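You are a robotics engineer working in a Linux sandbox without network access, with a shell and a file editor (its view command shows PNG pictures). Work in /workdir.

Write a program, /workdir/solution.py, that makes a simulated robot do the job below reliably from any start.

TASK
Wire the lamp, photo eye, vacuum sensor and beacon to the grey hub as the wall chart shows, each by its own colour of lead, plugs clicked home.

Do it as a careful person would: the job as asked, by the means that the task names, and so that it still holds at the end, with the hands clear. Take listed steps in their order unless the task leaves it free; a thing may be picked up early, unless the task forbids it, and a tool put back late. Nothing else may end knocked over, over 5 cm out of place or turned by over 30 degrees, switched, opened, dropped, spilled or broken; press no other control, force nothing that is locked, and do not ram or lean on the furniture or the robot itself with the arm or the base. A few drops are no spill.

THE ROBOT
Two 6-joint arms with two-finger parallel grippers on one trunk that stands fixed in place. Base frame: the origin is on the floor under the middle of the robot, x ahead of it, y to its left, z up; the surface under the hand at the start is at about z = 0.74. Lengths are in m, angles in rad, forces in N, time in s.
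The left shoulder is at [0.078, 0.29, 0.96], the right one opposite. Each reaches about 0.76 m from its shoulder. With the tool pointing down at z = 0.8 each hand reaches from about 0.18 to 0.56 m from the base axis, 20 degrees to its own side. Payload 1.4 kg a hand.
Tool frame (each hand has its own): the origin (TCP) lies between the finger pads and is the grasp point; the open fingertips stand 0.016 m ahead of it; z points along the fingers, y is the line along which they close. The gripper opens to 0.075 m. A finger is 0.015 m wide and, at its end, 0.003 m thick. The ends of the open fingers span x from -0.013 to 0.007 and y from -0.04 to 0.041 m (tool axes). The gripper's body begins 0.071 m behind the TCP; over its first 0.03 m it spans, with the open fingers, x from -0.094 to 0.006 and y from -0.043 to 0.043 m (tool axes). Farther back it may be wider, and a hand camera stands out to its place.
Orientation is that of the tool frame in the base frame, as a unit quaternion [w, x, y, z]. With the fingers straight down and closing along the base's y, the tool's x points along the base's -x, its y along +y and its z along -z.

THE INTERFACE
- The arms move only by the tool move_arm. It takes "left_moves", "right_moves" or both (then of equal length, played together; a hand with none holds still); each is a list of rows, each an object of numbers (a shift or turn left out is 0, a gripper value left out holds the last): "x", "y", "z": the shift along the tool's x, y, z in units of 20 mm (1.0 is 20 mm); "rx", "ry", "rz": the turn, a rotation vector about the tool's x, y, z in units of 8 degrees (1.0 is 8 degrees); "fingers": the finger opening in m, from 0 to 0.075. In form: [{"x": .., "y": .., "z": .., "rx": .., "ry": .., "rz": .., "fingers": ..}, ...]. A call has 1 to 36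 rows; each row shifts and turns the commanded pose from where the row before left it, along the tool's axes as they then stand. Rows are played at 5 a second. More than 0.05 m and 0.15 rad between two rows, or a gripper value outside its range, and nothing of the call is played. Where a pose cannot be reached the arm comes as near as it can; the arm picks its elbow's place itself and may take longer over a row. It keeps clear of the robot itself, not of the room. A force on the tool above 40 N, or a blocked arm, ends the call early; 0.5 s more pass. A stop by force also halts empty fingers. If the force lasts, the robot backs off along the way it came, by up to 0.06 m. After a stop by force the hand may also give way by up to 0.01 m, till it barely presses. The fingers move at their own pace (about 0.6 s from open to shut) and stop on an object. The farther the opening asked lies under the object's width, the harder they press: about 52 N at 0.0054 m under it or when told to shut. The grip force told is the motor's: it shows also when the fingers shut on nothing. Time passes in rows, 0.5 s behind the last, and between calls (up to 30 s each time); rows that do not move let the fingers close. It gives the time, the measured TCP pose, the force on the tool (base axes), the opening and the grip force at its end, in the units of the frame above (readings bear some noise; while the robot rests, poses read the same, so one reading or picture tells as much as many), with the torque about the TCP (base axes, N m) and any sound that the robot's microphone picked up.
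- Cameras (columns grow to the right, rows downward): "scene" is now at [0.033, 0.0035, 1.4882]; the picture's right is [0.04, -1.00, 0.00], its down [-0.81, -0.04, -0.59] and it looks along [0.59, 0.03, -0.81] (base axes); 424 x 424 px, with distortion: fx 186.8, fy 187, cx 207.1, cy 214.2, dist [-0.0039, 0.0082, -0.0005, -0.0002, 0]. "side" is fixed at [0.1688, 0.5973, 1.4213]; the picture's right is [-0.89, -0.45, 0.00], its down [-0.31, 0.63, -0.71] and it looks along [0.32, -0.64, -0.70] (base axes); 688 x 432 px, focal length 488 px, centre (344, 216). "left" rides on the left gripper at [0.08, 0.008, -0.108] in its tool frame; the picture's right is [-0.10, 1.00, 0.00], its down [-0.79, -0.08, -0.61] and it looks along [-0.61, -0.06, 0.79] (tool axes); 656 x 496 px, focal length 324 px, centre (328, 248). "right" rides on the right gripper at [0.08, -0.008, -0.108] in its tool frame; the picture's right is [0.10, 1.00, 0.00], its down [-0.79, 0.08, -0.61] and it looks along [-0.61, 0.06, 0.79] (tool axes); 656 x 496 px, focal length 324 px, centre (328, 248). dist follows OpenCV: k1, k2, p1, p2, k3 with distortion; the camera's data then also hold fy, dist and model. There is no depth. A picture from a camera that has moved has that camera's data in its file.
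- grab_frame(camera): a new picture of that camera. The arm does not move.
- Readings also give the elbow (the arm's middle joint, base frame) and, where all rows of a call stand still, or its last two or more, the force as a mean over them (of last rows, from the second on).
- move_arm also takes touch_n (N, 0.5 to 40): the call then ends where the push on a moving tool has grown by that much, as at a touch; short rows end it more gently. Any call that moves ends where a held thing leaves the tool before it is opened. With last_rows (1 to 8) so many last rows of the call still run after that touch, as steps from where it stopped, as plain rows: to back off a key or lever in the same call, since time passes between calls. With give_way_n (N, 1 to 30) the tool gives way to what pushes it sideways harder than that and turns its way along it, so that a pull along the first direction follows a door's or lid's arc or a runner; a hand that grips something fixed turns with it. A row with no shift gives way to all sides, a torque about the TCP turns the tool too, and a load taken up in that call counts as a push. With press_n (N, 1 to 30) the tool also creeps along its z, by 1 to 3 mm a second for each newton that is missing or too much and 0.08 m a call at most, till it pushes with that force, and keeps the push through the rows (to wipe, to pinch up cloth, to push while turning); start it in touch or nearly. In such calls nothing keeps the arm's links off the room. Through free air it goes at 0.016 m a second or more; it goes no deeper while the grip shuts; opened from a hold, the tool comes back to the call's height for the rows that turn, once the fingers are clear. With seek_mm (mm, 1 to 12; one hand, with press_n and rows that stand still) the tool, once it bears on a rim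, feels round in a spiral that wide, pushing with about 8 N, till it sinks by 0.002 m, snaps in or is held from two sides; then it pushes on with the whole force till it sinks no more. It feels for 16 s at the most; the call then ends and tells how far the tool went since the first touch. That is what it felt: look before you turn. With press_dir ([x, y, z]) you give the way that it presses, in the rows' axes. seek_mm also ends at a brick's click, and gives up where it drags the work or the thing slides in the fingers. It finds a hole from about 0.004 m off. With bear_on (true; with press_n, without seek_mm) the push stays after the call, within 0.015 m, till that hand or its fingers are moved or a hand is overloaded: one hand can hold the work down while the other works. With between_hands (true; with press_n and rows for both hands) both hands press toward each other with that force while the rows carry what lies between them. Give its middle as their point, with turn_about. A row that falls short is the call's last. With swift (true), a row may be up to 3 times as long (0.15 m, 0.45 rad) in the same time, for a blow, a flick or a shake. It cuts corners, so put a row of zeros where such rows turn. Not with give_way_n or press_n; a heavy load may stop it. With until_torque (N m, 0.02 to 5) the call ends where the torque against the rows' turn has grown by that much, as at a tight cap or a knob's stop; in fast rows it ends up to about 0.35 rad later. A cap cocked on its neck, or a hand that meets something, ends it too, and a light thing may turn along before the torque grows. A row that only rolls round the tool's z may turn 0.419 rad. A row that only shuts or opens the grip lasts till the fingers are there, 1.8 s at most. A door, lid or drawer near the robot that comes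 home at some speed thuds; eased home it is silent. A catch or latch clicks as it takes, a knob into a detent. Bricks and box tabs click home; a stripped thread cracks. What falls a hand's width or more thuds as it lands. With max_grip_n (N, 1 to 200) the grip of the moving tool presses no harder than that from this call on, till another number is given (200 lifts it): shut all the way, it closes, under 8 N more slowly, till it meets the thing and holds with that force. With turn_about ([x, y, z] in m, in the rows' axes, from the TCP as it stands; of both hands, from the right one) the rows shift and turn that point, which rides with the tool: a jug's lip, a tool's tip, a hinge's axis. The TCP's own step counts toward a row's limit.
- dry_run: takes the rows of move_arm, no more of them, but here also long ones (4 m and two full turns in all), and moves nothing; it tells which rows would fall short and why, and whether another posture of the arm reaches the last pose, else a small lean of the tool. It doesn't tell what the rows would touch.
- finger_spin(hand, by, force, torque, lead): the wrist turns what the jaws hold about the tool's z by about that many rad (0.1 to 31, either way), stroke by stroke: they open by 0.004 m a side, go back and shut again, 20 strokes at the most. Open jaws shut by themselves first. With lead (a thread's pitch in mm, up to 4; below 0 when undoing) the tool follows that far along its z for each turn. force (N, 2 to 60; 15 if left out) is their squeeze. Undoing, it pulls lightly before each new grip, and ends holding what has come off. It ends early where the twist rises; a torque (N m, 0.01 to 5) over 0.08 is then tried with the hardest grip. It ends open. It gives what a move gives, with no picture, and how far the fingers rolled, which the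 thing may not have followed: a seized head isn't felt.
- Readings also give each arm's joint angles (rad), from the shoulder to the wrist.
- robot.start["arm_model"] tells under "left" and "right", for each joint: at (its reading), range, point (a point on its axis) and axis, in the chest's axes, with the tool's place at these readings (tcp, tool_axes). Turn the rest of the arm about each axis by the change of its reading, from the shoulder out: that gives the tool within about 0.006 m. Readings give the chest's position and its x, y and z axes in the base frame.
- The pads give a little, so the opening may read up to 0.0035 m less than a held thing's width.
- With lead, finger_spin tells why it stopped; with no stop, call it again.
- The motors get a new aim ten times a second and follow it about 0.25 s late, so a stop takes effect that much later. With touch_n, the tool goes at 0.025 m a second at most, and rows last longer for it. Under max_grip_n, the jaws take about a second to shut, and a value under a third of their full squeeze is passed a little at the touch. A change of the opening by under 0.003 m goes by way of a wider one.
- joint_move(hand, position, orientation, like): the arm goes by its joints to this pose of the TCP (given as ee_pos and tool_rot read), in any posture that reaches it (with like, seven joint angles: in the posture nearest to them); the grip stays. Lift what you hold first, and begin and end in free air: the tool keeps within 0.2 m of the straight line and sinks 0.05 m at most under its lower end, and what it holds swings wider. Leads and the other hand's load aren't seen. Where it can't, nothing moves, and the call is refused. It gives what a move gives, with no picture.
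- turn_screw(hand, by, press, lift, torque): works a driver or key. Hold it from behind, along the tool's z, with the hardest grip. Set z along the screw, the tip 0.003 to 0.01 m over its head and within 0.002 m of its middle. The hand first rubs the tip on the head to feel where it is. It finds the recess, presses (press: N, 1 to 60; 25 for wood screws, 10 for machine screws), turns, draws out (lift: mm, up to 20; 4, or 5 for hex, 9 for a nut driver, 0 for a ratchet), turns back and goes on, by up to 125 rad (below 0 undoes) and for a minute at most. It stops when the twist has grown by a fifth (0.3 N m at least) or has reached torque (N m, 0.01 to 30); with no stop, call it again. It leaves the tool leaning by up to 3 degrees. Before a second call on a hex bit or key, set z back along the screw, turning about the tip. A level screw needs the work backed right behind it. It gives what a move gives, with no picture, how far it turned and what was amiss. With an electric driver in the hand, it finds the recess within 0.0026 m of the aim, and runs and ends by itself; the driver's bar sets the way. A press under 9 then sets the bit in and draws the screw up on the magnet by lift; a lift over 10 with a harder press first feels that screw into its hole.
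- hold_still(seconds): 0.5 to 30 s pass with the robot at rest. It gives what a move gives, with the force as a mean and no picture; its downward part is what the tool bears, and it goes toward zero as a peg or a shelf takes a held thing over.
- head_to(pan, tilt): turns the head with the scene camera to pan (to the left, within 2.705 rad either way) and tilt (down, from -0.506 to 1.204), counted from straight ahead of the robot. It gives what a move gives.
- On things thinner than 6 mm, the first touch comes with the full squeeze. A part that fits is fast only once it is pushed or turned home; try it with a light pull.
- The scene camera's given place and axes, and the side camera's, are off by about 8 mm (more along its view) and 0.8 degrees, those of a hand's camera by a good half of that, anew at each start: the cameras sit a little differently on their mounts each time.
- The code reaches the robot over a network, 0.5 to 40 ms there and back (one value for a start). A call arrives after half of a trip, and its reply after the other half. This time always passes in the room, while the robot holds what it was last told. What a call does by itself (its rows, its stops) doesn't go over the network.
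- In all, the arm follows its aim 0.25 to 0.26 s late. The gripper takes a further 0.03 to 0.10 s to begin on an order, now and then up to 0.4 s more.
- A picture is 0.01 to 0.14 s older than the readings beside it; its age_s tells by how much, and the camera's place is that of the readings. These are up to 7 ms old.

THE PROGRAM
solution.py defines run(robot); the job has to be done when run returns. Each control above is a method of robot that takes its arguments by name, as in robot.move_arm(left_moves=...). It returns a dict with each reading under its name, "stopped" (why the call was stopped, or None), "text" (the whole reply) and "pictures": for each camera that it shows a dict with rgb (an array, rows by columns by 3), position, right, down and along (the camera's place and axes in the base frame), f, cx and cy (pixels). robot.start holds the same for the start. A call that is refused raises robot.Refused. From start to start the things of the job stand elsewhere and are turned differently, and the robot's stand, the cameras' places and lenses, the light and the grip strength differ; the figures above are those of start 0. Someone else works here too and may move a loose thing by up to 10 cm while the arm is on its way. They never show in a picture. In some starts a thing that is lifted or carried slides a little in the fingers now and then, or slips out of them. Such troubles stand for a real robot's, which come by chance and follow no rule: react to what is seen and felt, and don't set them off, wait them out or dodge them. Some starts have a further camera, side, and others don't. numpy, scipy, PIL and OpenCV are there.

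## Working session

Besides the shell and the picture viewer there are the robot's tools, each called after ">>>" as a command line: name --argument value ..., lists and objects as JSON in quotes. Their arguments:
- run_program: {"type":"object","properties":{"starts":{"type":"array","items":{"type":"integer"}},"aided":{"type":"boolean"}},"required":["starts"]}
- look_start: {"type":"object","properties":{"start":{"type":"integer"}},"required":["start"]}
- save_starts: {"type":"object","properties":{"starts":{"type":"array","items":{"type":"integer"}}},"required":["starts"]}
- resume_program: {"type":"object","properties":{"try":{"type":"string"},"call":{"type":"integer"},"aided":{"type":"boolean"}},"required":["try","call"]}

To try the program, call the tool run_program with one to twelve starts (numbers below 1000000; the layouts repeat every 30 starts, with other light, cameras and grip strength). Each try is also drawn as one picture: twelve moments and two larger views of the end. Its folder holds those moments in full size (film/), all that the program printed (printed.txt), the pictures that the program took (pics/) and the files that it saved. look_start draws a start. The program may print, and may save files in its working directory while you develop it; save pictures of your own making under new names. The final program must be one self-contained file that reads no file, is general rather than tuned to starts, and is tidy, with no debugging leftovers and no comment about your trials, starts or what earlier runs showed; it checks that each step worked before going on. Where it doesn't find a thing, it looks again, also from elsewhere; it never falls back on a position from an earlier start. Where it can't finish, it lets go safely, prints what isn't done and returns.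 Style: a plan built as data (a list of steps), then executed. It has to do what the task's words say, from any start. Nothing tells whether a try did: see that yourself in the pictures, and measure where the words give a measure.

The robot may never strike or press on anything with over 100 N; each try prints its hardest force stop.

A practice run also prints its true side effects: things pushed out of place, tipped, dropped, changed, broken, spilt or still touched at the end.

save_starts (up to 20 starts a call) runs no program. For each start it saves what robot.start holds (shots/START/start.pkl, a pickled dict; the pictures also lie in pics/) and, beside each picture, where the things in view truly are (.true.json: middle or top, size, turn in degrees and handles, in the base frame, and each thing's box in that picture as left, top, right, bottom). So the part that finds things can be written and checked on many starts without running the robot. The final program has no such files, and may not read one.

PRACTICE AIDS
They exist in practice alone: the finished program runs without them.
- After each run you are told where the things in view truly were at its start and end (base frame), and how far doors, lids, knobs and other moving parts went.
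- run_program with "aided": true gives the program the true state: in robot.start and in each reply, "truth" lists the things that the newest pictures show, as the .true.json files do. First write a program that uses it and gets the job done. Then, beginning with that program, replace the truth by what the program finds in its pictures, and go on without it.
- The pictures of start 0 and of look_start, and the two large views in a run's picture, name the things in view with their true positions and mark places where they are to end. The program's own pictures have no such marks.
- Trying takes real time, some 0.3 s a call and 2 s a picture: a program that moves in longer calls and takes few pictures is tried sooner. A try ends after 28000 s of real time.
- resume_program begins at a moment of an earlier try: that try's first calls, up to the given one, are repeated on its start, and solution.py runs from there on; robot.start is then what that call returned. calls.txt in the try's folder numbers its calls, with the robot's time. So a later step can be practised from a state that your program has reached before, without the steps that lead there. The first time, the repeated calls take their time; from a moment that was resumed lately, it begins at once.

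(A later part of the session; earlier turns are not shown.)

```bash
cd /workdir; cat src/c_world.py src/d_arm.py
```

```text
# ---------------------------------------------------------------- the bench

# The bolted row, from the hub's middle: each socket's offset along y and its height over the table.
ROW = {"lamp": (0.3, 0.04), "eye": (0.185, 0.04), "X1": (0.075, 0.0325), "X2": (0.025, 0.0325),
       "X3": (-0.025, 0.0325), "X4": (-0.075, 0.0325), "vacuum": (-0.19, 0.0365), "beacon": (-0.307, 0.0305)}
# How far the housing under a socket reaches to the right and to the left.
HOUSINGS = {"lamp": (0.04, 0.04), "eye": (0.023, 0.023), "X2": (0.126, 0.076), "vacuum": (0.034, 0.034),
            "beacon": (0.086, 0.036)}
TOWER = np.array([-0.012, -0.055, 0.0])
WALL_BEHIND, EDGE_BEFORE = 0.305, 0.07
PLATFORM = ([-0.3, -0.41, 0.845], [0.172, 0.41, 0.885])
HEAD_POLE = ([-0.1, -0.07, 0.8], [0.08, 0.07, 1.7])
TRAVEL_FLOOR, OVER_LEADS = 0.8, 0.87
LEAD_REACH, LOOP_LENGTH = 0.29, 0.37


class Calibration:
    """Estimates the sockets' places together with each arm's errors from sightings of the rings.

    An arm has six joint offsets, six sags under load, a shift of its tool and a turn of its camera.
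    """

    ARM_MEAN = np.r_[[0] * 9, [0.01] * 3, [0] * 6]
    ARM_SPREAD = np.r_[[0.035] * 6, 1e-5, 0.002, 0.003, 0.01, 0.015, 0.03, [0.0015] * 3, [0.003] * 3]
    JOINT_PLAY, PIXEL_NOISE = 0.0025, 0.4
    PART = {"left": slice(0, 18), "right": slice(18, 36)}

    def __init__(self):
        row = np.array([[0.33, 0.04 + y, TABLE + z] for y, z in ROW.values()])
        swing = np.cross(UP, row - row.mean(0)).ravel()
        self.spread = np.diag(np.r_[self.ARM_SPREAD, self.ARM_SPREAD, [0.002, 0.002, 0.0015] * len(ROW)] ** 2)
        self.spread[36:, 36:] += np.tile(np.diag([0.12, 0.1, 0.001]) ** 2, (len(ROW), len(ROW)))
        self.spread[36:, 36:] += 0.02 ** 2 * np.outer(swing, swing)
        self.prior = np.r_[self.ARM_MEAN, self.ARM_MEAN, row.ravel()]
        self.prior_weight = np.linalg.inv(self.spread)
        self.state = self.prior.copy()
        self.mounts = {hand: nominal_mount(hand) for hand in SIDE}
        self.sightings = []

    @property
    def sockets(self):
        return dict(zip(ROW, self.state[36:].reshape(-1, 3)))

    def joint_error(self, hand, q):
        errors = self.state[self.PART[hand]]
        return errors[:6] + errors[6:12] * gravity_torque(hand, q)

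    def tool_shift(self, hand):
        return self.state[self.PART[hand]][12:15]

    def poses(self, hand, q, state):
        """The true poses of the tool and its camera at these joint readings."""
        errors = state[..., self.PART[hand]]
        p, R = forward(hand, q + errors[..., :6] + errors[..., 6:12] * gravity_torque(hand, q))
        p, carrier = p + apply(R, errors[..., 12:15]), R @ turn(errors[..., 15:])
        return (p, R), (p + carrier @ self.mounts[hand][0], carrier @ self.mounts[hand][1])

    def predict(self, hand, q, focal):
        """Where the rings show from the picture's middle, how that varies with the state, and its noise."""
        states = self.state + 1e-6 * np.eye(len(self.state) + 1, len(self.state), -1)
        place, axes = self.poses(hand, q, states)[1]
        local = (states[:, 36:].reshape(len(states), -1, 3) - place[:, None]) @ axes
        pixels = (focal * local[..., :2] / np.maximum(local[..., 2:], 0.02)).reshape(len(states), -1)
        J = (pixels[1:] - pixels[0]).T / 1e-6
        play = self.JOINT_PLAY * J[:, self.PART[hand]][:, :6]
        return pixels[0], J, play @ play.T + self.PIXEL_NOISE ** 2 * np.eye(len(J))

    def match(self, hand, q, view):
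        """Tell which ring in the picture is which socket; empty unless one reading is clearly the best."""
        spots = ring_spots(view) - view.middle
        expected, J, noise = self.predict(hand, q, view.focal)
        spread = J @ self.spread @ J.T + noise
        spread += np.diag(2 + 5e-4 * np.diag(spread))

        def surprise(pairs):
            rows = pixel_rows(pairs)
            miss = spots[list(pairs.values())].ravel() - expected[rows]
            return miss @ np.linalg.solve(spread[np.ix_(rows, rows)], miss)

        near = np.flatnonzero(norm(expected.reshape(-1, 2)) < 2 * view.focal)
        options = [pair for pair in itertools.product(near, range(len(spots))) if surprise(dict([pair])) < 16]
        readings = []
        for seed in options:
            pairs = dict([seed])
            while more := [{**pairs, k: j} for k, j in options if k not in pairs and j not in pairs.values()]:
                grown = min(more, key=surprise)
                if surprise(grown) > surprise(pairs) + 14:
                    break
                pairs = grown
            readings.append((12 * len(pairs) - surprise(pairs), pairs))
        merit, best = max(readings, key=lambda reading: reading[0], default=(0, {}))
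        rival = max((other for other, pairs in readings if not pairs.items() & best.items()), default=0)
        return {k: spots[j] for k, j in best.items()} if len(best) >= 3 and merit > rival + 7 else {}

    def add(self, hand, q, focal, rings):
        self.sightings.append((hand, q, focal, pixel_rows(rings), np.ravel(list(rings.values()))))
        for _ in range(4 if len(self.sightings) < 25 else 1):
            weight, pull = self.prior_weight.copy(), self.prior_weight @ (self.prior - self.state)
            for *shot, rows, seen in self.sightings:
                expected, J, noise = self.predict(*shot)
                miss, trust = seen - expected[rows], np.linalg.inv(noise[np.ix_(rows, rows)])
                trust /= np.sqrt(1 + miss @ trust @ miss / (3 * len(rows)))
                weight += J[rows].T @ trust @ J[rows]
                pull += J[rows].T @ trust @ miss
            self.spread = np.linalg.inv(weight)
            self.state = self.state + self.spread @ pull


def pixel_rows(rings):
    return [2 * ring + k for ring in rings for k in (0, 1)]


@dataclass
class Bench:
    """What is known of the bench: the row, the plugs that stand in it, and what was last seen and heard."""
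    calibration: Calibration = field(default_factory=Calibration)
    plugged: dict = field(default_factory=dict)
    lying: list = field(default_factory=list)
    views: list = field(default_factory=list)
    heard: set = field(default_factory=set)

    @property
    def sockets(self):
        return self.calibration.sockets

    @property
    def hub(self):
        return (self.sockets["X2"] + self.sockets["X3"]) / 2

    def housing_distance(self, points, names=HOUSINGS):
        return np.minimum.reduce([box_distance(points - self.sockets[name], [-0.047, -HOUSINGS[name][0], -0.1],
                                               [0.023, HOUSINGS[name][1], 0]) for name in names])

    def tower_distance(self, points):
        foot = self.sockets["beacon"] + TOWER
        return segment_distance(points, foot, foot + 0.065 * UP) - 0.018

    def plugged_distance(self, points, height=0.04):
        gaps = [segment_distance(points, self.sockets[name], self.sockets[name] + height * UP) for name in self.plugged]
        return np.minimum.reduce(gaps + [np.ones(points.shape[:-1])]) - BODY_RADIUS

    def distance(self, points, travelling=False):
        """How far points are from all that is fixed, the table aside. Travel also keeps over the leads."""
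        gaps = [box_distance(points, *PLATFORM), box_distance(points, *HEAD_POLE)]
        if not self.calibration.sightings:
            return np.minimum.reduce(gaps + [points[..., 2] - 0.85, 0.51 - points[..., 0], 0.46 - points[..., 1]])
        gaps += [self.hub[0] + WALL_BEHIND - points[..., 0], self.hub[1] + 0.52 - points[..., 1],
                 self.tower_distance(points)]
        if travelling:
            return np.minimum.reduce(gaps + [points[..., 2] - TRAVEL_FLOOR, self.plugged_distance(points, 0.05) - 0.023])
        return np.minimum.reduce(gaps + [self.housing_distance(points), self.plugged_distance(points)])

    def in_the_open(self, view, places):
        """Whether places are on the table, with nothing coloured that is fixed between them and the camera."""
        sight = places[:, None] + unit(view.place - places)[:, None] * np.arange(-0.01, 0.2, 0.005)[:, None]
        gaps = [self.housing_distance(sight, ("lamp", "eye", "vacuum")) + 0.003,
                self.tower_distance(sight), self.plugged_distance(sight) - 0.003]
        on_table = box_distance((places - self.hub)[:, :2], [-EDGE_BEFORE, -0.58], [WALL_BEHIND + 0.01, 0.47]) < 0
        return on_table & (np.minimum.reduce(gaps).min(1) > 0)

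    def plug_places(self, view, colour):
        places = thick_places(view, colour)
        return places[self.in_the_open(view, places)]

    def note(self, view):
        """Bring what is known of the loose plugs up to date, and give those that this view shows."""
        self.views = self.views[-11:] + [view]
        seen = [plug for colour in COLOURS for plug in find_lying(view, colour, self.plug_places(view, colour))]
        kept = [old for old in self.lying if all(norm(old.centre - new.centre) > 0.012 for new in seen)
                and self.covered(old.centre + 0.004 * CIRCLE, [old.colour]).any()]
        self.lying = []
        for colour in COLOURS:
            loose = 2 - list(self.plugged.values()).count(colour)
            self.lying += [plug for plug in seen + kept if plug.colour == colour][:loose]
        return seen

    def covered(self, points, colours=COLOURS):
        """Whether a lead lay at each of these points when it was last in sight."""
        answer = np.zeros(points.shape[:-1], bool)
        for view in self.views:
            pixels = view.project(points)
            shown = (sample(view.free, pixels, 0) > 0) & (unit(view.place - points)[..., 2] > 0.5)
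            answer = np.where(shown, sum(sample(view.mask[colour], pixels, 0) for colour in colours) > 0, answer)
        return answer

    def lying_distance(self, points, apart_from):
        """How far points are from the loose plugs, save the one at the given place."""
        gaps = [segment_distance(points, plug.centre - 0.009 * plug.axis, plug.centre + 0.02 * plug.axis)
                for plug in self.lying if norm(plug.centre - apart_from) > 0.006]
        return np.minimum.reduce(gaps + [np.ones(points.shape[:-1])]) - BODY_RADIUS

    def within_reach(self, colour, centres, axes):
        """Whether the lead is long enough for its loose plug to be at these poses."""
        fixed = [self.sockets[name] + 0.08 * UP for name, lead in self.plugged.items() if lead == colour]
        return norm(centres - 0.06 * axes - fixed[0]) < LEAD_REACH if fixed else np.ones(centres.shape[:-1], bool)


# ---------------------------------------------------------------- the arms

STIFFNESS = np.array([75.0, 75.0, 75.0, 20.0, 20.0, 8.0])
FRICTION = np.array([0.002, 0.008, 0.004, 0.002, 0.002, 0.003])
ROW_SHIFT, ROW_TURN, MOST_ROWS = 0.02, np.radians(8), 36
GRIP_RANGE = (0.0105, 0.015)
CLEAR_SIGHT = unit(np.array([-0.33, 0.0, 0.944]))


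class Arm:
    """One arm. Poses and joint angles are true ones unless they are called readings or aims."""

    def __init__(self, robot, hand, bench):
        self.robot, self.hand, self.bench = robot, hand, bench
        self.calibration = bench.calibration
        self.reply = robot.start
        self.aim = self.reading()
        self.wound = np.zeros(6)
        self.other = None
        self.held = self.gripped = None
        self.setbacks, self.dice = 0, np.random.default_rng(0)

    def reading(self):
        w, x, y, z = self.reply[f"{self.hand}_tool_rot"]
        return np.array(self.reply[f"{self.hand}_ee_pos"]), Rotation.from_quat([x, y, z, w]).as_matrix()

    @property
    def width(self):
        return self.reply[f"{self.hand}_width"]

    @property
    def force(self):
        return np.array(self.reply.get(f"{self.hand}_mean force", self.reply[f"{self.hand}_force"]))

    @property
    def lag(self):
        return norm(self.aim[0] - self.reading()[0])

    @property
    def pose(self):
        return self.calibration.poses(self.hand, inverse(self.hand, *self.reading()), self.calibration.state)[0]

    @property
    def joints(self):
        return self.joints_for(*self.pose)

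    def joints_for(self, p, R):
        return inverse(self.hand, p - R @ self.calibration.tool_shift(self.hand), R)

    def aim_for(self, q):
        return forward(self.hand, q - self.calibration.joint_error(self.hand, q))

    def margin(self, q):
        offsets = self.calibration.state[Calibration.PART[self.hand]][:6]
        return np.minimum(joint_margin(q), joint_margin(q - offsets))

    def effort(self, q):
        """A cost for postures: the way there, joints near their limits, a straight elbow, and variety after setbacks."""
        margin = self.margin(q)
        cost = 0.15 * norm(q - self.joints) + 3 * np.maximum(0.25 - margin, 0) + 3 * np.maximum(0.9 - q[..., 2], 0)
        return np.where(margin > 0.07, cost + 0.3 * min(self.setbacks, 4) * self.dice.random(cost.shape), np.inf)

    def room(self, q, width, travelling=False):
        """The gap between each ball of the arm and what stands round it."""
        return self.bench.distance(arm_balls(self.hand, q, width), travelling) - BALL_RADII

    def travel_gap(self, q, width):
        mine, theirs = arm_balls(self.hand, q, width), arm_balls(self.other.hand, self.other.joints, self.other.width)
        return np.minimum(self.bench.distance(mine, True) - BALL_RADII, gaps_between(mine, theirs)).min(-1)

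    def listen(self, reply):
        for line in reply["text"].splitlines():
            self.bench.heard |= {sound for sound in ("snap", "pop") if line.startswith("heard") and sound in line}
        return reply

    def play(self, aims, width=None, rest=0):
        """Send the tool through these aims, one to a row."""
        aims = [self.aim, *aims]
        aims += aims[-1:] * rest
        for first in range(0, len(aims) - 1, MOST_ROWS):
            p, R = map(np.array, zip(*aims[first:first + MOST_ROWS + 1]))
            back = np.swapaxes(R[:-1], 1, 2)
            steps = np.c_[apply(back, np.diff(p, axis=0)) / ROW_SHIFT, rotvec(back @ R[1:]) / ROW_TURN].round(9)
            rows = [dict(zip(("x", "y", "z", "rx", "ry", "rz"), step)) for step in steps.tolist()]
            if width is not None:
                rows[0]["fingers"] = float(width)
            try:
                self.reply = self.other.reply = self.listen(self.robot.move_arm(**{f"{self.hand}_moves": rows}))
            except self.robot.Refused as refusal:
                raise Setback(str(refusal)) from refusal
            if self.reply["stopped"]:
                self.aim = self.reading()
                raise Setback(self.reply["stopped"])
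            if short := re.search(r"row (\d+):.*?short by ([\d.]+) m", self.reply["text"]):
                row = int(short[1])
                self.aim = p[row] - float(short[2]) * unit(p[row] - p[row - 1]), R[row]
                raise OutOfReach(f"the {self.hand} arm cannot go on")
            self.aim = p[-1], R[-1]
            for step in np.diff(inverse(self.hand, p, R), axis=0):
                self.wound = np.clip(self.wound + step, -FRICTION, FRICTION)

    def follow(self, path, step, width=None, rest=0):
        """Play a dense path of aims in rows no longer than `step`."""
        p, R = path
        turns = norm(rotvec(np.swapaxes(R[:-1], 1, 2) @ R[1:]))
        length = np.cumsum(np.maximum(norm(np.diff(p, axis=0)) / step, turns / 0.12))
        marks = np.linspace(0, length[-1], int(length[-1]) + 2)[1:-1]
        self.play([(p[i], R[i]) for i in [*np.searchsorted(length, marks) + 1, -1]], width, rest)

    def aim_at(self, p, R, step=0.012, width=None, rest=0):
        share = np.linspace(0, 1, 300)[:, None]
        before, axes = self.aim
        self.follow((before + share * (p - before), axes @ turn(share * rotvec(axes.T @ R))), step, width, rest)

    def slide(self, p, R, step=0.012, width=None, rest=0):
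        """Move the tool in a straight line."""
        self.aim_at(*self.aim_for(self.joints_for(p, R)), step, width, rest)

    def shift(self, offset, step=0.012, rest=0):
        self.aim_at(self.aim[0] + offset, self.aim[1], step, rest=rest)

    def draw(self, places, R, most_lag):
        """Slide through these places until the hand is held back sideways, and tell how many it has got to."""
        for count, place in enumerate(places):
            self.slide(place, R)
            if norm((self.aim[0] - self.reading()[0]) * [1, 1, 0.5]) > most_lag:
                return count
        return len(places)

    def settle(self, p, R, tolerance, way, slack, steps=6):
        """Lead the aim on until the soft joints have brought the tool to this pose, within `slack` along the way."""
        wanted, axes = self.aim_for(self.joints_for(p, R))
        force = self.force
        for _ in range(steps):
            at, turned = self.reading()
            miss, twist = wanted - at, rotvec(axes @ turned.T)
            miss -= way * (miss @ way if abs(miss @ way) < slack else np.copysign(slack / 2, miss @ way))
            if norm(miss) < tolerance and norm(twist) < 0.025:
                return
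            step = inverse(self.hand, at + miss, turn(0.8 * twist) @ turned) - inverse(self.hand, at, turned)
            unwinding = np.where(abs(step) > 0.002, np.copysign(FRICTION, step) - self.wound, 0)
            gain = 1.0 if norm(miss) > 0.006 else 0.85
            self.aim_at(*forward(self.hand, inverse(self.hand, *self.aim) + gain * step + unwinding), 0.008)
            if self.lag > 0.025 or norm(self.force - force) > 18:
                self.aim_at(*self.reading())
                raise Setback(f"the {self.hand} hand is held back")

    def route(self, goal, width):
        """A path of joint angles that keeps clear: straight for the tool or the joints, bent aside if need be."""
        start = self.joints
        need = min(0.02, self.travel_gap(np.array([start, goal]), width).min() - 0.003)

        def path(straight, bend, count):
            share = np.linspace(0, 1, count)[:, None]
            p, R = forward(self.hand, start + share * (goal - start))
            p = p + straight * (p[0] + share * (p[-1] - p[0]) - p)
            return inverse(self.hand, p + np.minimum(1, 2 * np.sin(np.pi * share)) * bend, R)

        lowest = (arm_balls(self.hand, path(1, 0, 6)[1:-1], width)[..., 2] - BALL_RADII).min()
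        lift = np.clip(OVER_LEADS - lowest, 0, min(0.06, 0.15 * norm(goal - start)))
        bends = np.transpose(grid([0, 0.05, -0.05, 0.11], [0, 0.08, -0.08], sorted({0, lift, 0.03, 0.07, 0.13})))
        least_margin = min(0.05, self.margin(np.array([start, goal])).min() - 0.01)
        for bend, straight in itertools.product(bends[np.argsort(norm(bends - lift * UP))], (1, 0.5, 0)):
            q = path(straight, bend, 40)
            if self.margin(q).min() > least_margin and self.travel_gap(q, width).min() > need:
                return path(straight, bend, 900)
        raise Setback(f"no clear way for the {self.hand} arm")

    def travel(self, goal, width=None, rest=1):
        p, R = self.aim_for(self.route(goal, max(self.width, width or 0)))
        fade = np.linspace(1, 0, len(p))[:, None]
        path = p + fade * (self.aim[0] - p[0]), turn(fade * rotvec(self.aim[1] @ R[0].T)) @ R
        self.follow(path, 0.025 if self.held else 0.038, width, rest)
        if self.lag > 0.025:
            self.follow((path[0][::-1], path[1][::-1]), 0.025, rest=2)
            if self.lag > 0.02 and norm(self.force) < 6:
                self.aim = self.reading()
            raise Setback(f"the {self.hand} hand is held back")

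    def grip(self, width):
        self.play([], width, rest=3)

    def take(self, plug):
        """Close on a plug that is at this pose, and tell whether the fingers hold just that."""
        local = plug.seen_from(*self.pose)
        self.grip(0)
        if GRIP_RANGE[0] < self.width < GRIP_RANGE[1]:
            self.held = self.gripped = Plug(plug.colour, local.centre * [1, 0, 1], unit(local.axis * [1, 0, 1]))
        return self.held is not None

    def check_held(self, view):
        """Measure how the plug sits between the fingers: about as it was gripped, unless it has clearly slid."""
        if self.width < GRIP_RANGE[0]:
            raise Setback("the plug has left the fingers")
        p, R = view.tool
        slide, sink, tip = grid(np.arange(-9, 10) * 0.0015, np.arange(-4, 5) * 0.0015, np.arange(-8, 9) * 0.08)
        tipped = turn(np.outer(tip, [0, 1, 0]))
        axes = tipped @ self.gripped.axis
        centres = PAD + tipped @ (self.gripped.centre - PAD) + slide[:, None] * axes + sink[:, None] * np.cross(axes, [0, 1, 0])
        scores = plug_scores(view, self.held.colour, p + centres @ R.T, axes @ R.T, 0.0011)
        scores -= 5 * abs(slide) + 15 * abs(sink) + 0.3 * abs(tip)
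        near, far = (Plug(self.held.colour, centres[k], axes[k]).moved(p, R)
                     for k in (np.argmax(scores - (tip != 0) - (abs(slide) > 0.005)), scores.argmax()))
        plug, share = fit_plug(view, near, self.gripped.moved(p, R), R, [0.0015, 0.0003, 0.0015], [0.02, 0.006, 0.02])
        if share < 0.85:
            slid, better = fit_plug(view, far, far, R, [0.0015, 0.0003, 0.0015], [0.08, 0.006, 0.08])
            if better > max(share + 0.15, 0.7 if share < 0.5 else 0.88):
                plug, share, self.gripped = slid, better, slid.seen_from(p, R)
        if share > 0.5:
            self.held = plug.seen_from(p, R)

    def park(self, lift=0):
        place = np.array([0.28 + lift / 2, -0.35 * SIDE[self.hand], 0.98 + lift])
        goal = inverse(self.hand, place, turn([0, -6 * lift, 0]) @ FINGERS_DOWN)
        if norm(goal - self.joints) > 0.2:
            self.travel(goal, rest=0)

    def exert(self, force, point):
        """Aim so that the joints' springs push with this force at a point of the held plug."""
        q = inverse(self.hand, *self.reading())
        p, R, points, axes = chain(self.hand, q)
        torque = np.cross(axes, p + R @ point - points) @ force
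        with suppress(OutOfReach):
            self.aim_at(*forward(self.hand, np.clip(q + torque / STIFFNESS, JOINT_LOW, JOINT_HIGH)), 0.007, rest=2)

    def picture(self):
        return self.listen(self.robot.grab_frame(camera=self.hand))["pictures"][self.hand]

    def look(self, learn=False):
        """Take a picture; with `learn`, the rings in it first improve the calibration."""
        picture, calibration = self.picture(), self.calibration
        place, axes = nominal_mount(self.hand)
        R = picture_axes(picture) @ axes.T
        q = inverse(self.hand, picture["position"] - R @ place, R)
        tool, camera = calibration.poses(self.hand, q, calibration.state)
        view = View(picture, *camera)
        view.hide_hand(*tool, self.width)

        def add(rings):
            calibration.add(self.hand, q, view.focal, rings)
            view.tool, (view.place, view.axes) = calibration.poses(self.hand, q, calibration.state)

        if learn and self.sighting_count() < 5:
            if not (rings := calibration.match(self.hand, q, view)):
                return view
            add(rings)
            calibration.sightings.pop()
        if learn:
            found = [find_ring(view, socket, 0.008) for socket in calibration.sockets.values()]
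            if rings := {k: view.project(ring) - view.middle for k, ring in enumerate(found) if ring is not None}:
                add(rings)
        return view

    def sighting_count(self):
        return sum(sighting[0] == self.hand for sighting in self.calibration.sightings)

    def viewpoints(self, target, distances, leans):
        """Postures in the clear from which the camera sees the target, and how far each leans."""
        distance, lean, toward, roll = grid(distances, leans, np.arange(8) * np.pi / 4, np.arange(12) * np.pi / 6)
        level = turn([0, np.arcsin(-CLEAR_SIGHT[0]), 0]) @ FINGERS_DOWN
        R = turn(heading(toward) * lean[:, None]) @ turn(roll[:, None] * UP) @ level
        p = target - distance[:, None] * (R @ CLEAR_SIGHT) - R @ nominal_mount(self.hand)[0]
        q = self.joints_for(p, R)
        good = np.flatnonzero((self.margin(q) > 0.12) & ((lean > 0) | (toward == 0)))
        good = good[self.travel_gap(q[good], OPEN) > (0.025 if self.sighting_count() > 3 else 0.045)]
        if not len(good):
            raise Setback(f"the {self.hand} camera cannot get a view")
        return q[good], lean[good]

    def best_viewpoint(self, target, distance, like=None):
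        """The cost and the posture for looking down on a place, if wanted with tool axes like the given ones."""
        q, lean = self.viewpoints(target, [distance, distance + 0.04], [0, 0.2, 0.4, 0.65])
        cost = self.effort(q) + 2 * lean + 2 * lean ** 2
        if like is not None:
            cost += 1.2 * norm(rotvec(like.T @ forward(self.hand, q)[1]))
        return cost.min(), q[cost.argmin()]

    def look_at(self, target, distance, like=None):
        self.other.park()
        self.travel(self.best_viewpoint(target, distance, like)[1], OPEN)
        return self.look(learn=True)
```

```bash
cd /workdir; cat src/e_job.py
```

```text
# ---------------------------------------------------------------- choosing poses

FRONT_GRIP, REAR_GRIP, GRIP_SPACING = 0.0175, -0.002, 0.0195
PICK_OPENING, PINCH_OPENING, TAKE_OPENING, RELEASE_OPENING = 0.027, 0.013, 0.04, 0.03
# Angles in degrees from the fingers' direction to the plug's, toward the camera, and what each costs.
PASSING_ANGLES = {-105: 0, -90: 0.1, -120: 0.25, 98: 0.3, 111: 0.45, 125: 1.3}
SHIFTING_ANGLES = {-55: 0.4, -70: 0.1, -90: 0, -120: 0.2, 60: 0.4, 90: 0.1, 115: 0.5}
PINCHING_ANGLES = {-70: 0.5, -90: 0, -110: 0.5, 70: 0.5, 90: 0, 110: 0.5}
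SEATING_ANGLES = {0: 0, -8: 0.2, 15: 0.3, -15: 0.45, 30: 1.2, -28: 1.3, -40: 1.8}


@dataclass
class TableGrasp:
    """A way to have the fingers round a lying plug."""
    cost: float
    arm: Arm
    plug: Plug
    along: float
    opening: float
    angle: float
    roll: float

    def pose(self):
        yaw = np.arctan2(self.plug.axis[1], self.plug.axis[0])
        R = grasp_axes(heading(yaw), closing_line(yaw, heading(yaw), self.roll + np.pi * (self.angle > 0)), self.angle)
        centre = np.minimum(self.plug.centre, [np.inf, np.inf, TABLE + BODY_RADIUS + 0.001])
        return centre + self.along * heading(yaw) - R @ PAD, R


def spare_room(gaps, balls, centre, growth):
    """The least gap, after an allowance that grows with the distance from the work."""
    return (gaps - growth * np.clip(norm(balls - centre) - 0.02, 0, 0.2)).min(-1)


def closing_line(yaw, axis, roll):
    level = np.cross(UP, heading(yaw))
    return level * np.cos(roll)[..., None] + np.cross(axis, level) * np.sin(roll)[..., None]


def held_angle(plug):
    return np.arctan2(plug.axis[0], plug.axis[2])


def held_along(plug):
    return (PAD - plug.centre) @ plug.axis


def plug_in_hand(colour, angle, along):
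    axis = np.array([np.sin(angle), 0, np.cos(angle)])
    return Plug(colour, PAD - along * axis, axis)


def lifted(p, R):
    back = p - 0.025 * R[..., 2]
    return back + UP * np.maximum(TRAVEL_FLOOR + 0.035 - back[..., 2:], 0.02)


def table_grasp(arm, plug, along, angles, opening=PICK_OPENING):
    """The cheapest grasp at one place along a lying plug."""
    angle, roll = np.radians(grid(list(angles), [0, 8, -8, 16, -16, 24, -24, 32, -32]))
    p, R = TableGrasp(0, arm, plug, along, opening, angle, roll).pose()
    q = arm.joints_for(p, R)
    cost = np.maximum(arm.effort(q), arm.effort(arm.joints_for(lifted(p, R), R))) + 8 * roll ** 2
    cost += np.repeat(list(angles.values()), len(angle) // len(angles))
    balls = arm_balls(arm.hand, q, opening)
    over_table = np.where(BALL_RADII > 0.006, balls[..., 2] - TABLE, 1)
    gaps = [arm.bench.distance(balls) - 0.002, arm.bench.lying_distance(balls, plug.centre), over_table]
    spare = spare_room(np.minimum.reduce(gaps) - BALL_RADII, balls, plug.centre + along * plug.axis, 0.06)
    cost += np.where(spare > -0.0035, 300 * np.maximum(0.003 - spare, 0), np.inf)
    best = cost.argmin()
    return TableGrasp(cost[best], arm, plug, along, opening, angle[best], roll[best])


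def clutter(bench, plug, along, opening=PICK_OPENING):
    """The share of the ground between a plug and the outsides of the open fingers that leads cover."""
    out = np.arange(0.008, opening / 2 + 0.005, 0.001)
    s, across = grid(np.linspace(-0.007, 0.007, 8), np.r_[-out, out])
    points = plug.centre + np.outer(along + s, plug.axis) + np.outer(across, np.cross(UP, plug.axis))
    others = bench.covered(points, [colour for colour in COLOURS if colour != plug.colour])
    return np.mean(others | bench.covered(points, [plug.colour]) & (abs(across) > 0.011))


def seating_pose(arm, held, name):
    """The cheapest turn of the hand about the plug in this socket: cost and tool axes."""
    socket = arm.bench.sockets[name]
    upright = Rotation.align_vectors([-UP], [held.axis])[0].as_matrix()
    R = turn(np.outer(np.arange(72) * np.pi / 36, UP)) @ upright
    p = socket + SEATED * UP - R @ held.centre
    q, above = arm.joints_for(p, R), arm.joints_for(p + 0.06 * UP, R)
    cost = np.maximum(arm.effort(q), arm.effort(above)) - 0.1 * norm(q - arm.joints) + 0.1 * R[:, 0, 0]
    spare = np.minimum.reduce([spare_room(arm.room(at, RELEASE_OPENING), arm_balls(arm.hand, at, RELEASE_OPENING), socket, 0.06)
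                               for at in (q, above)])
    cost += np.where(spare > 0.002, 100 * np.maximum(0.01 - spare, 0), np.inf)
    # A push is an aim far below the hand, and the robot takes no aim that lies in its own body.
    pushing = arm_balls(arm.hand, q, 0.013) - 0.055 * UP
    cost += np.clip(100 * (BALL_RADII - box_distance(pushing, *PLATFORM)).max(-1), 0, 1.5)
    return cost.min(), R[cost.argmin()]


def seating_costs(arm, sockets):
    """For each angle at which the arm could hold a plug to seat it in one of the sockets, the cost."""
    costs = {angle: cost + min(seating_pose(arm, plug_in_hand(None, np.radians(angle), REAR_GRIP), name)[0] + extra
                               for name, extra in sockets.items()) for angle, cost in SEATING_ANGLES.items()}
    return {angle: cost for angle, cost in costs.items() if np.isfinite(cost)}


def passing_costs(giver, sockets):
    """For each angle at which the giver could hold a plug, the cost of getting it seated by the other hand."""
    def misfit(angle, spread):
        return np.inf if angle > 0 and spread < 110 else 0.025 * abs(spread - 108)

    seating = seating_costs(giver.other, sockets)
    return {angle: cost + min((onward + misfit(angle, abs(angle) + other) for other, onward in seating.items()), default=np.inf)
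            for angle, cost in PASSING_ANGLES.items()}


def turning_cost(giver, plug):
    """Plugs are passed on pointing to the giver's side; turning one that way drags its lead about."""
    return 0.4 * np.arccos(np.clip(plug.axis @ heading(np.radians(-70 * SIDE[giver.hand])), -1, 1))


def taking_way(p, R):
    """The taker comes down on the lead from above, then forward along it."""
    return [p - 0.05 * R[..., 2] + 0.05 * UP, p - 0.04 * R[..., 2] + 0.006 * UP, p - 0.022 * R[..., 2], p]


def plan_passing(giver, sockets):
    """The giver's posture, and the taker's place along the plug, angle and line of closing; None if there is no way.

    The giver stays steep, so that the lead cannot come to lie on it.
    """
    bench, taker, held = giver.bench, giver.other, giver.held
    now, angles = held.moved(*giver.pose), seating_costs(taker, sockets)
    along = min(REAR_GRIP, held_along(held) - GRIP_SPACING)
    if not angles or along < -0.009:
        return None
    behind, y, z, yaw, dip = grid([0.02, 0.07, 0.12, 0.17], np.linspace(-0.16, 0.16, 5), [0.89, 0.92, 0.95],
                                  np.radians(np.arange(0, 360, 15)), np.radians([0, 10, 20, 30, 40]))
    place, axis = np.c_[bench.hub[0] + behind, y, z], heading(yaw) * np.cos(dip)[:, None] - np.outer(np.sin(dip), UP)
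    rolls = np.radians(np.arange(-45, 46, 15)) + np.pi * (held_angle(held) > 0)
    R = grasp_axes(axis[:, None], closing_line(yaw[:, None], axis[:, None], rolls), held_angle(held))
    giving = giver.joints_for(place[:, None] - R @ held.centre, R)
    giving_cost = giver.effort(giving) + np.where(R[..., 2, 2] < -0.62, 1.5 * R[..., 2, 2], np.inf)
    giving_cost += (3 * norm((place - now.centre)[:, :2]) + 5 * abs(z - 0.925) + 6 * np.maximum(0.11 - behind, 0)
                    + 0.3 * np.arccos(np.clip(heading(yaw) @ now.axis, -1, 1)))[:, None]
    good = np.isfinite(giving_cost).any(1) & bench.within_reach(held.colour, place, axis)
    place, axis, yaw, giving, giving_cost = (values[good] for values in (place, axis, yaw, giving, giving_cost))
    tilt, angle = np.radians(grid([0, 15, -15, 30, -30, 180, 165, 195, 150, 210], list(angles)))
    R = grasp_axes(axis[:, None], closing_line(yaw[:, None], axis[:, None], tilt), angle)
    way = [taker.joints_for(p, R) for p in taking_way((place + along * axis)[:, None] - R @ PAD, R)]
    taking_cost = np.maximum(taker.effort(way[0]), taker.effort(way[-1])) + 1.5 * R[..., 2, 2] + 1.5 * np.sin(tilt) ** 2
    taking_cost += np.tile(list(angles.values()), len(tilt) // len(angles)) - 0.25 * R[..., 2, 0]
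    cost = giving_cost[:, :, None] + taking_cost[:, None]
    choices = np.argwhere(np.isfinite(cost))
    choices = choices[np.argsort(cost[tuple(choices.T)])]
    stages = [(0.013, way[-1], TAKE_OPENING), (0.013, way[-1], 0.013), (RELEASE_OPENING, way[-1], 0.013)]
    for batch in np.array_split(choices[:40000], 100):
        for giver_width, taking, taker_width in stages + [(0.013, q, TAKE_OPENING) for q in way[:-1]]:
            k, g, t = batch.T
            mine, theirs = arm_balls(giver.hand, giving[k, g], giver_width), arm_balls(taker.hand, taking[k, t], taker_width)
            room = np.minimum(bench.distance(mine, True), bench.distance(theirs, True)) - BALL_RADII
            batch = batch[(spare_room(gaps_between(mine, theirs), mine, place[k, None], 0.12) > 0.0025) & (room.min(-1) > 0.012)]
        for k, g, t in batch:
            return giving[k, g], along, angle[t], R[k, t, :, 1]
    return None


def plan_laying(arm, sockets):
    """Where to lay the held plug so that it is easy to pick up for passing on."""
    bench, now = arm.bench, arm.held.moved(*arm.pose)
    givers = {giver: passing_costs(giver, sockets) for giver in (arm, arm.other)}
    angle = np.degrees(held_angle(arm.held))
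    angles = {np.copysign(np.clip(abs(angle), 58, 125), angle): 0}
    options = []
    for x, y, yaw in zip(*grid([0.08, 0.12, 0.16], np.linspace(-0.2, 0.2, 9), np.arange(12) * np.pi / 6)):
        plug = Plug(now.colour, np.array([bench.hub[0] + x, y, TABLE + BODY_RADIUS]), heading(yaw))
        grasp = table_grasp(arm, plug, held_along(arm.held), angles)
        if np.isfinite(grasp.cost) and bench.within_reach(plug.colour, plug.centre, plug.axis):
            grasp.cost += 3 * norm(plug.centre - now.centre) + 0.5 * np.arccos(np.clip(plug.axis @ now.axis, -1, 1))
            grasp.cost += 12 * max((now.centre - plug.centre) @ now.axis, 0)
            grasp.cost += crowding(bench, plug.centre + 0.01 * plug.axis, plug.colour)
            grasp.cost += min(8, *(table_grasp(giver, plug, FRONT_GRIP, costs).cost + turning_cost(giver, plug)
                                   for giver, costs in givers.items()))
            options.append(grasp)
    return min(options, key=lambda grasp: grasp.cost, default=None)


def crowding(bench, place, colour):
    """A cost for the other leads round a place on the table."""
    around = place + np.arange(0.004, 0.04, 0.004)[:, None, None] * CIRCLE
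    return 15 * bench.covered(around, [other for other in COLOURS if other != colour]).mean()
```

```bash
cd /workdir; sed -n 1,330p src/f_job.py
```

```text
# ---------------------------------------------------------------- the job

PORTS, DEVICES = ("X1", "X2", "X3", "X4"), ("lamp", "eye", "vacuum", "beacon")
SURVEY_VIEWS, MOST_STEPS, MOST_SETBACKS, MOST_COMBINGS, MOST_SECONDS = 10, 36, 8, 7, 4000
PUSHES = (11, 20, 27)
SHIFTING_COST, DRAGGING_COST = 4.5, 9


class Wiring:
    def __init__(self, robot):
        self.bench = Bench()
        self.arms = [Arm(robot, hand, self.bench) for hand in SIDE]
        self.arms[0].other, self.arms[1].other = self.arms[::-1]
        self.chart = {}
        self.last_known = {}
        self.tried = []
        self.doubted = []

    @property
    def holder(self):
        return next((arm for arm in self.arms if arm.held), None)

    def arm(self, hand):
        return self.arms[list(SIDE).index(hand)]

    def missing(self):
        return [(colour, name) for colour, ends in self.chart.items() for name in ends if name not in self.bench.plugged]

    # ---- getting to know the bench

    def find_row(self):
        for x, arm in itertools.product((0.33, 0.26, 0.4, 0.3, 0.36), self.arms):
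            if arm.sighting_count() == 0:
                known = bool(self.bench.calibration.sightings)
                with suppress(Setback):
                    arm.look_at(self.bench.hub * [known, 1, 1] + [x - 0.33 * known, -0.07 * SIDE[arm.hand], 0], 0.29)
        if not all(arm.sighting_count() for arm in self.arms):
            raise Setback("the row of sockets is not found")

    def calibrate(self, hand):
        """Find the camera's mount over the bare table, then the arm's errors from unlike views of the row."""
        arm = self.arm(hand)
        arm.other.park()
        best = 0
        for across in (0.22, 0.1, 0.3):
            above = np.array([min(self.bench.hub[0] + 0.1, 0.47), self.bench.hub[1] - across * SIDE[hand], 0.88])
            with suppress(Setback):
                arm.travel(arm.joints_for(above, FINGERS_DOWN))
            shots = []
            for width in (0.012, 0.04, OPEN):
                arm.grip(width)
                shots.append((arm.picture(), arm.width))
            mount, share = fit_mount(hand, shots)
            if share > best:
                best, self.bench.calibration.mounts[hand] = share, mount
            if best > 0.6:
                break
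        target = self.bench.hub + [0.02, -0.04 * SIDE[hand], 0]
        visited = [arm.joints]
        while arm.sighting_count() < SURVEY_VIEWS:
            if len(visited) > 3 * SURVEY_VIEWS:
                raise Setback(f"the {hand} camera does not make out the sockets")
            q, _ = arm.viewpoints(target, [0.22, 0.29], [0.15, 0.45, 0.8])
            novelty = norm(q[:, None] - np.array(visited)).min(1)
            visited.append(q[np.argmax(novelty - 0.45 * norm(q - arm.joints))])
            with suppress(Setback):
                arm.travel(visited[-1])
                self.bench.note(arm.look(learn=True))

    def read_chart(self):
        middle = np.array([self.bench.hub[0] + WALL_BEHIND, self.bench.hub[1], 0.93])
        labels = {colour: [] for colour in COLOURS}
        for rises, arm, k in itertools.product(((0.05, -0.07), (0, -0.11), (0.1, -0.04)), self.arms, (0, 1)):
            with suppress(Setback):
                arm.other.park()
                q, _ = arm.viewpoints(middle + rises[k] * UP, [0.32, 0.38], [0.9, 1.1, 1.3])
                R = forward(arm.hand, q)[1]
                arm.travel(q[np.argmin(arm.effort(q) - 2 * (R @ CLEAR_SIGHT)[:, 0] + 2 * abs(R[:, 2, 1]))], OPEN)
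                view = arm.look()
                for colour in COLOURS:
                    labels[colour] += chart_labels(view, middle, colour)
            if all(labels.values()):
                ports, devices = (read_words([[pair[end] for pair in pairs] for pairs in labels.values()], words)
                                  for end, words in enumerate((PORTS, DEVICES)))
                if ports and devices:
                    self.chart = dict(zip(COLOURS, zip(ports, devices)))
                    return
        raise Setback("the wall chart cannot be read")

    def look_down_on(self, place, like=None):
        """A view of a place by the hand that gets the better one."""
        def cost(arm):
            with suppress(Setback):
                return arm.best_viewpoint(place, 0.26, like)[0]
            return np.inf

        for arm in sorted(self.arms, key=cost):
            with suppress(Setback):
                return arm.look_at(place, 0.26, like)
        raise Setback("neither camera can get a view")

    def inspect(self):
        """Look whether a socket that was filled shows its hole again, and deal with any plug that was heard to pop."""
        bench, popped = self.bench, "pop" in self.bench.heard
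        bench.heard.discard("pop")
        unseen = [name for name in ROW if name in bench.plugged]
        while unseen:
            view = self.look_down_on(bench.sockets[unseen.pop(0)] - [0, 0.06, 0])
            spots = ring_spots(view)
            for name, colour in list(bench.plugged.items()):
                socket = bench.sockets[name]
                if (norm(view.on_level(spots, socket[2]) - socket) < 0.008).any() and not stands_at(view, colour, socket):
                    del bench.plugged[name]
                    self.last_known[colour], popped = socket, False
                if name in unseen and (name not in bench.plugged or stands_at(view, colour, socket)):
                    unseen.remove(name)
        if popped:
            self.doubted = list(bench.plugged)

    # ---- picking a plug up

    def search(self, colour):
        """Look for loose plugs of a colour that lie flat: where they last were, then all over the table."""
        hub = self.bench.hub * [1, 1, 0] + TABLE * UP
        places = [self.last_known[colour] * [1, 1, 0] + TABLE * UP] if colour in self.last_known else []
        places += [plug.centre for plug in self.bench.lying if plug.colour == colour]
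        scan = [hub + [x, y, 0] for x in (0.03, 0.2) for y in (0, 0.17, -0.17, 0.34, -0.34)]
        places += sorted(scan, key=lambda place: norm(place - (places or [hub])[0]))
        suspects = 0
        while places and suspects < 3:
            with suppress(Setback):
                view = self.look_down_on(places.pop(0))
                if plugs := [plug for plug in self.bench.note(view) if plug.colour == colour]:
                    return plugs
                if len(thick := self.bench.plug_places(view, colour)) > 2:
                    self.last_known[colour] = thick[norm(thick - np.median(thick, 0)).argmin()]
                    places.insert(0, self.last_known[colour] + [0.05 * suspects, 0, 0])
                    suspects += 1
        return []

    def doubt(self, grasp):
        """A cost for grasps like those that were tried before."""
        return sum(1 + (old.arm is grasp.arm) + (old.along == grasp.along) for old in self.tried
                   if norm(old.plug.centre - grasp.plug.centre) < 0.012)

    def pick(self, colour, sockets):
        plugs, options = self.search(colour), []
        for arm in self.arms:
            passing = passing_costs(arm, sockets)
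            for plug, (opening, tight) in itertools.product(plugs, ((PICK_OPENING, 0), (0.021, 0.5))):
                # The other plug is dragged along with this one, and must not end up against the row.
                tight += sum(35 * np.clip(self.bench.hub[0] + 0.1 - other.centre[0], 0, 0.06) for other in plugs
                             if other.centre[0] < plug.centre[0])
                ways = [(along, passing, extra + turning_cost(arm, plug)) for along, extra in ((FRONT_GRIP, 0), (0.0145, 0.6))]
                for along, angles, extra in ways + [(along, SHIFTING_ANGLES, SHIFTING_COST) for along in (0.003, -0.006)]:
                    grasp = table_grasp(arm, plug, along, angles, opening)
                    grasp.cost += extra + tight + 10 * clutter(self.bench, plug, along, opening) + self.doubt(grasp)
                    options.append(grasp)
        grasp = min(options, key=lambda option: option.cost, default=None)
        if grasp:
            self.last_known[colour] = grasp.plug.centre
        if not grasp or grasp.cost > DRAGGING_COST:
            return self.drag(colour)
        self.tried.append(grasp)
        arm, (p, R) = grasp.arm, grasp.pose()

        def look_again(view, place_spread):
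            plug, share = track_plug(view, grasp.plug, 0.012, 0.2, place_spread, LYING_SPREADS[1])
            if share < 0.45:
                raise Setback(f"the {colour} plug is no longer where it was")
            grasp.plug = plug
            return grasp.pose()

        spread = LYING_SPREADS[0]
        if grasp.angle > 0 or abs(grasp.roll) > 0.2:
            p, R = look_again(arm.look_at(grasp.plug.centre, 0.22, R), spread)
            spread = [0.001, 0.001, 0.004]
        self.hover(grasp)
        p, R = look_again(arm.look(), spread)
        self.descend(grasp)
        if not arm.take(grasp.plug):
            raise Setback(f"the fingers did not close on the {colour} plug alone")
        self.bench.lying = [plug for plug in self.bench.lying if norm(plug.centre - grasp.plug.centre) > 0.01]
        arm.slide(lifted(p, R), R, 0.015, rest=1)
        return arm.check_held(arm.look())

    @staticmethod
    def hover(grasp):
        arm, (p, R) = grasp.arm, grasp.pose()
        arm.other.park()
        arm.travel(arm.joints_for(lifted(p, R), R), grasp.opening, rest=0)
        arm.slide(p - 0.025 * R[:, 2], R, 0.02, rest=1)

    @staticmethod
    def descend(grasp):
        arm, (p, R) = grasp.arm, grasp.pose()
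        arm.settle(p - 0.02 * R[:, 2], R, 0.002, R[:, 2], 0.007)
        arm.settle(p + 0.0055 * UP, R, 0.0013, UP, 0.002)
        arm.settle(p + 0.0005 * UP, R, 0.001, UP, 0.001, steps=1)
        if arm.pose[0][2] - p[2] > 0.003:
            arm.shift(-0.005 * UP)
        if norm(arm.pose[0] - p) > 0.006:
            raise Setback("the fingers have come down on something")

    def drag(self, colour):
        """Pinch the lead near a loose plug that cannot be picked up as it lies, and draw it into the open."""
        bench = self.bench
        end = self.last_known.get(colour, bench.hub) * [1, 1, 0] + TABLE * UP
        view = self.look_down_on(np.array([np.clip(end[0], bench.hub[0] + 0.04, 0.58), end[1], TABLE]))
        plugs = [plug for plug in bench.note(view) if plug.colour == colour]
        places, directions = find_cable(view, colour)
        pieces = [Plug(colour, places[k], directions[k]) for k in np.flatnonzero(bench.in_the_open(view, places))]
        pieces += [Plug(colour, plug.centre - 0.026 * plug.axis - 0.002 * UP, plug.axis) for plug in plugs]
        options = []
        for piece, arm, (opening, tight) in itertools.product(pieces, self.arms, ((0.022, 0), (PINCH_OPENING, 0.6))):
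            grasp = table_grasp(arm, piece, 0, PINCHING_ANGLES, opening)
            grasp.cost += tight + 40 * norm(piece.centre - end) + self.doubt(grasp)
            options.append(grasp)
        grasp = min(options, key=lambda option: option.cost, default=None)
        if not grasp or not np.isfinite(grasp.cost):
            self.tried.clear()
            raise Setback(f"the {colour} lead offers no hold")
        self.tried.append(grasp)
        arm, (p, R) = grasp.arm, grasp.pose()
        goals = np.transpose(grid(bench.hub[0] + np.arange(0.08, 0.2, 0.02), np.arange(-0.3, 0.31, 0.03), [TABLE]))
        costs = arm.effort(arm.joints_for(p + goals - end, R)) + 4 * abs(goals[:, 1]) + 10 * abs(norm(goals - end) - 0.08)
        costs += 100 * np.maximum(0.01 - arm.room(arm.joints_for(p + goals - end, R), PICK_OPENING).min(-1), 0)
        costs += 6 * abs(goals[:, 0] - min(bench.hub[0] + 0.14, 0.5)) + [crowding(bench, goal, colour) for goal in goals]
        way = goals[costs.argmin()] - end
        self.hover(grasp)
        self.descend(grasp)
        arm.grip(0)
        share = arm.draw(p + np.linspace(0, way, 5) + np.clip(norm(grasp.plug.centre - end), 0.05, 0.1) * UP, R, 0.013) / 5
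        arm.slide(arm.pose[0] * [1, 1, 0] + (p[2] + 0.006) * UP, R)
        self.last_known[colour] = end + share * way
        self.let_go(arm)

    def put_down(self, arm, sockets):
        if grasp := plan_laying(arm, sockets):
            p, R = grasp.pose()
            arm.other.park()
            arm.travel(arm.joints_for(lifted(p, R), R), rest=0)
            ends = p + (arm.held.centre + np.outer([-0.02, PIN_END], arm.held.axis)) @ R.T
            arm.slide(p + max(TABLE + 0.003 - ends[:, 2].min(), 0) * UP, R, rest=1)
        self.let_go(arm)

    def let_go(self, arm):
        if arm.held:
            self.last_known[arm.held.colour] = arm.pose[0]
        arm.held = None
        if arm.width < RELEASE_OPENING - 0.004:
            arm.grip(RELEASE_OPENING)
        p, R = arm.pose
        arm.slide(p - 0.025 * R[:, 2], R)
        arm.slide(lifted(p + 0.03 * UP, R), R, 0.02)

    # ---- passing it to the other hand

    def pass_over(self, giver, posture, along, angle, closing):
        taker, planned = giver.other, giver.held

        def taking_pose(plug):
            R = grasp_axes(plug.axis, unit(closing - plug.axis * (plug.axis @ closing)), angle)
            return plug.centre + along * plug.axis - R @ PAD, R

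        taker.park()
        giver.travel(posture)
        giver.check_held(giver.look(learn=True))
        if norm(giver.held.centre - planned.centre) > 0.004 or giver.held.axis @ planned.axis < 0.985:
            raise Setback("the plug has slid in the fingers")
        p, R = taking_pose(giver.held.moved(*giver.pose))
        above, behind, close, _ = taking_way(p, R)
        taker.travel(taker.joints_for(above, R), TAKE_OPENING, rest=0)
        try:
            taker.slide(behind, R, 0.02)
            best, plug = 0, None
            for aside in (0, 1, -1):
                taker.slide(close + 0.009 * aside * R[:, 1], R @ turn([0.14 * aside, 0, 0]), rest=1)
                found, share = track_plug(taker.look(), giver.held.moved(*giver.pose), 0.014, 0, [0.002] * 3, [0.012] * 3)
                if share > best:
                    best, plug = share, found
                if best > 0.78:
                    break
            if best < 0.45 or giver.width < GRIP_RANGE[0]:
                raise Setback(f"the {taker.hand} camera does not make out the offered plug")
            p, R = taking_pose(plug)
            taker.settle(p - 0.014 * R[:, 2], R, 0.003, R[:, 2], 0.006)
            taker.settle(p, R, 0.0011, R[:, 1], 0.001)
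            if not taker.take(plug):
                raise Setback(f"the {taker.hand} fingers did not close on the plug alone")
        except Setback:
            taker.grip(TAKE_OPENING)
            taker.slide(behind, R)
            taker.slide(above, R, 0.02)
            raise
        giver.held = None
        giver.grip(RELEASE_OPENING)
        p, R = giver.pose
        giver.slide(p - 0.045 * R[:, 2], R, 0.015)
        giver.park()

    # ---- seating it

    def seat(self, arm, name, R):
        bench = self.bench

        def over(place, height):
            axes = Rotation.align_vectors([-UP], [R @ arm.held.axis])[0].as_matrix() @ R
            return place + (PIN_END + height) * UP - axes @ arm.held.centre, axes

        def look():
            view = arm.look(learn=True)
            arm.check_held(view)
            if (R @ arm.held.axis)[2] > -0.98:
                raise Setback("the plug has turned in the fingers")
            return find_ring(view, bench.sockets[name], 0.008)

        arm.other.park()
        above = arm.joints_for(*over(bench.sockets[name], np.array([[0.1], [0.075], [0.05]])))
        arm.travel(next((q for q in above if arm.margin(q) > 0.07), above[-1]), rest=0)
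        sight = unit(R @ (arm.held.centre - nominal_mount(arm.hand)[0]))
        aside = unit(R[:, 0] * [1, 1, 0]) * (-0.02 if sight[2] < -0.93 else 0)
        for offset in (aside, 0.018 * R[:, 1], -0.018 * R[:, 1]):
            arm.slide(*over(bench.sockets[name] + offset, 0.02), 0.016, rest=1)
            if (ring := look()) is not None:
                break
        else:
            ring = bench.sockets[name]
```

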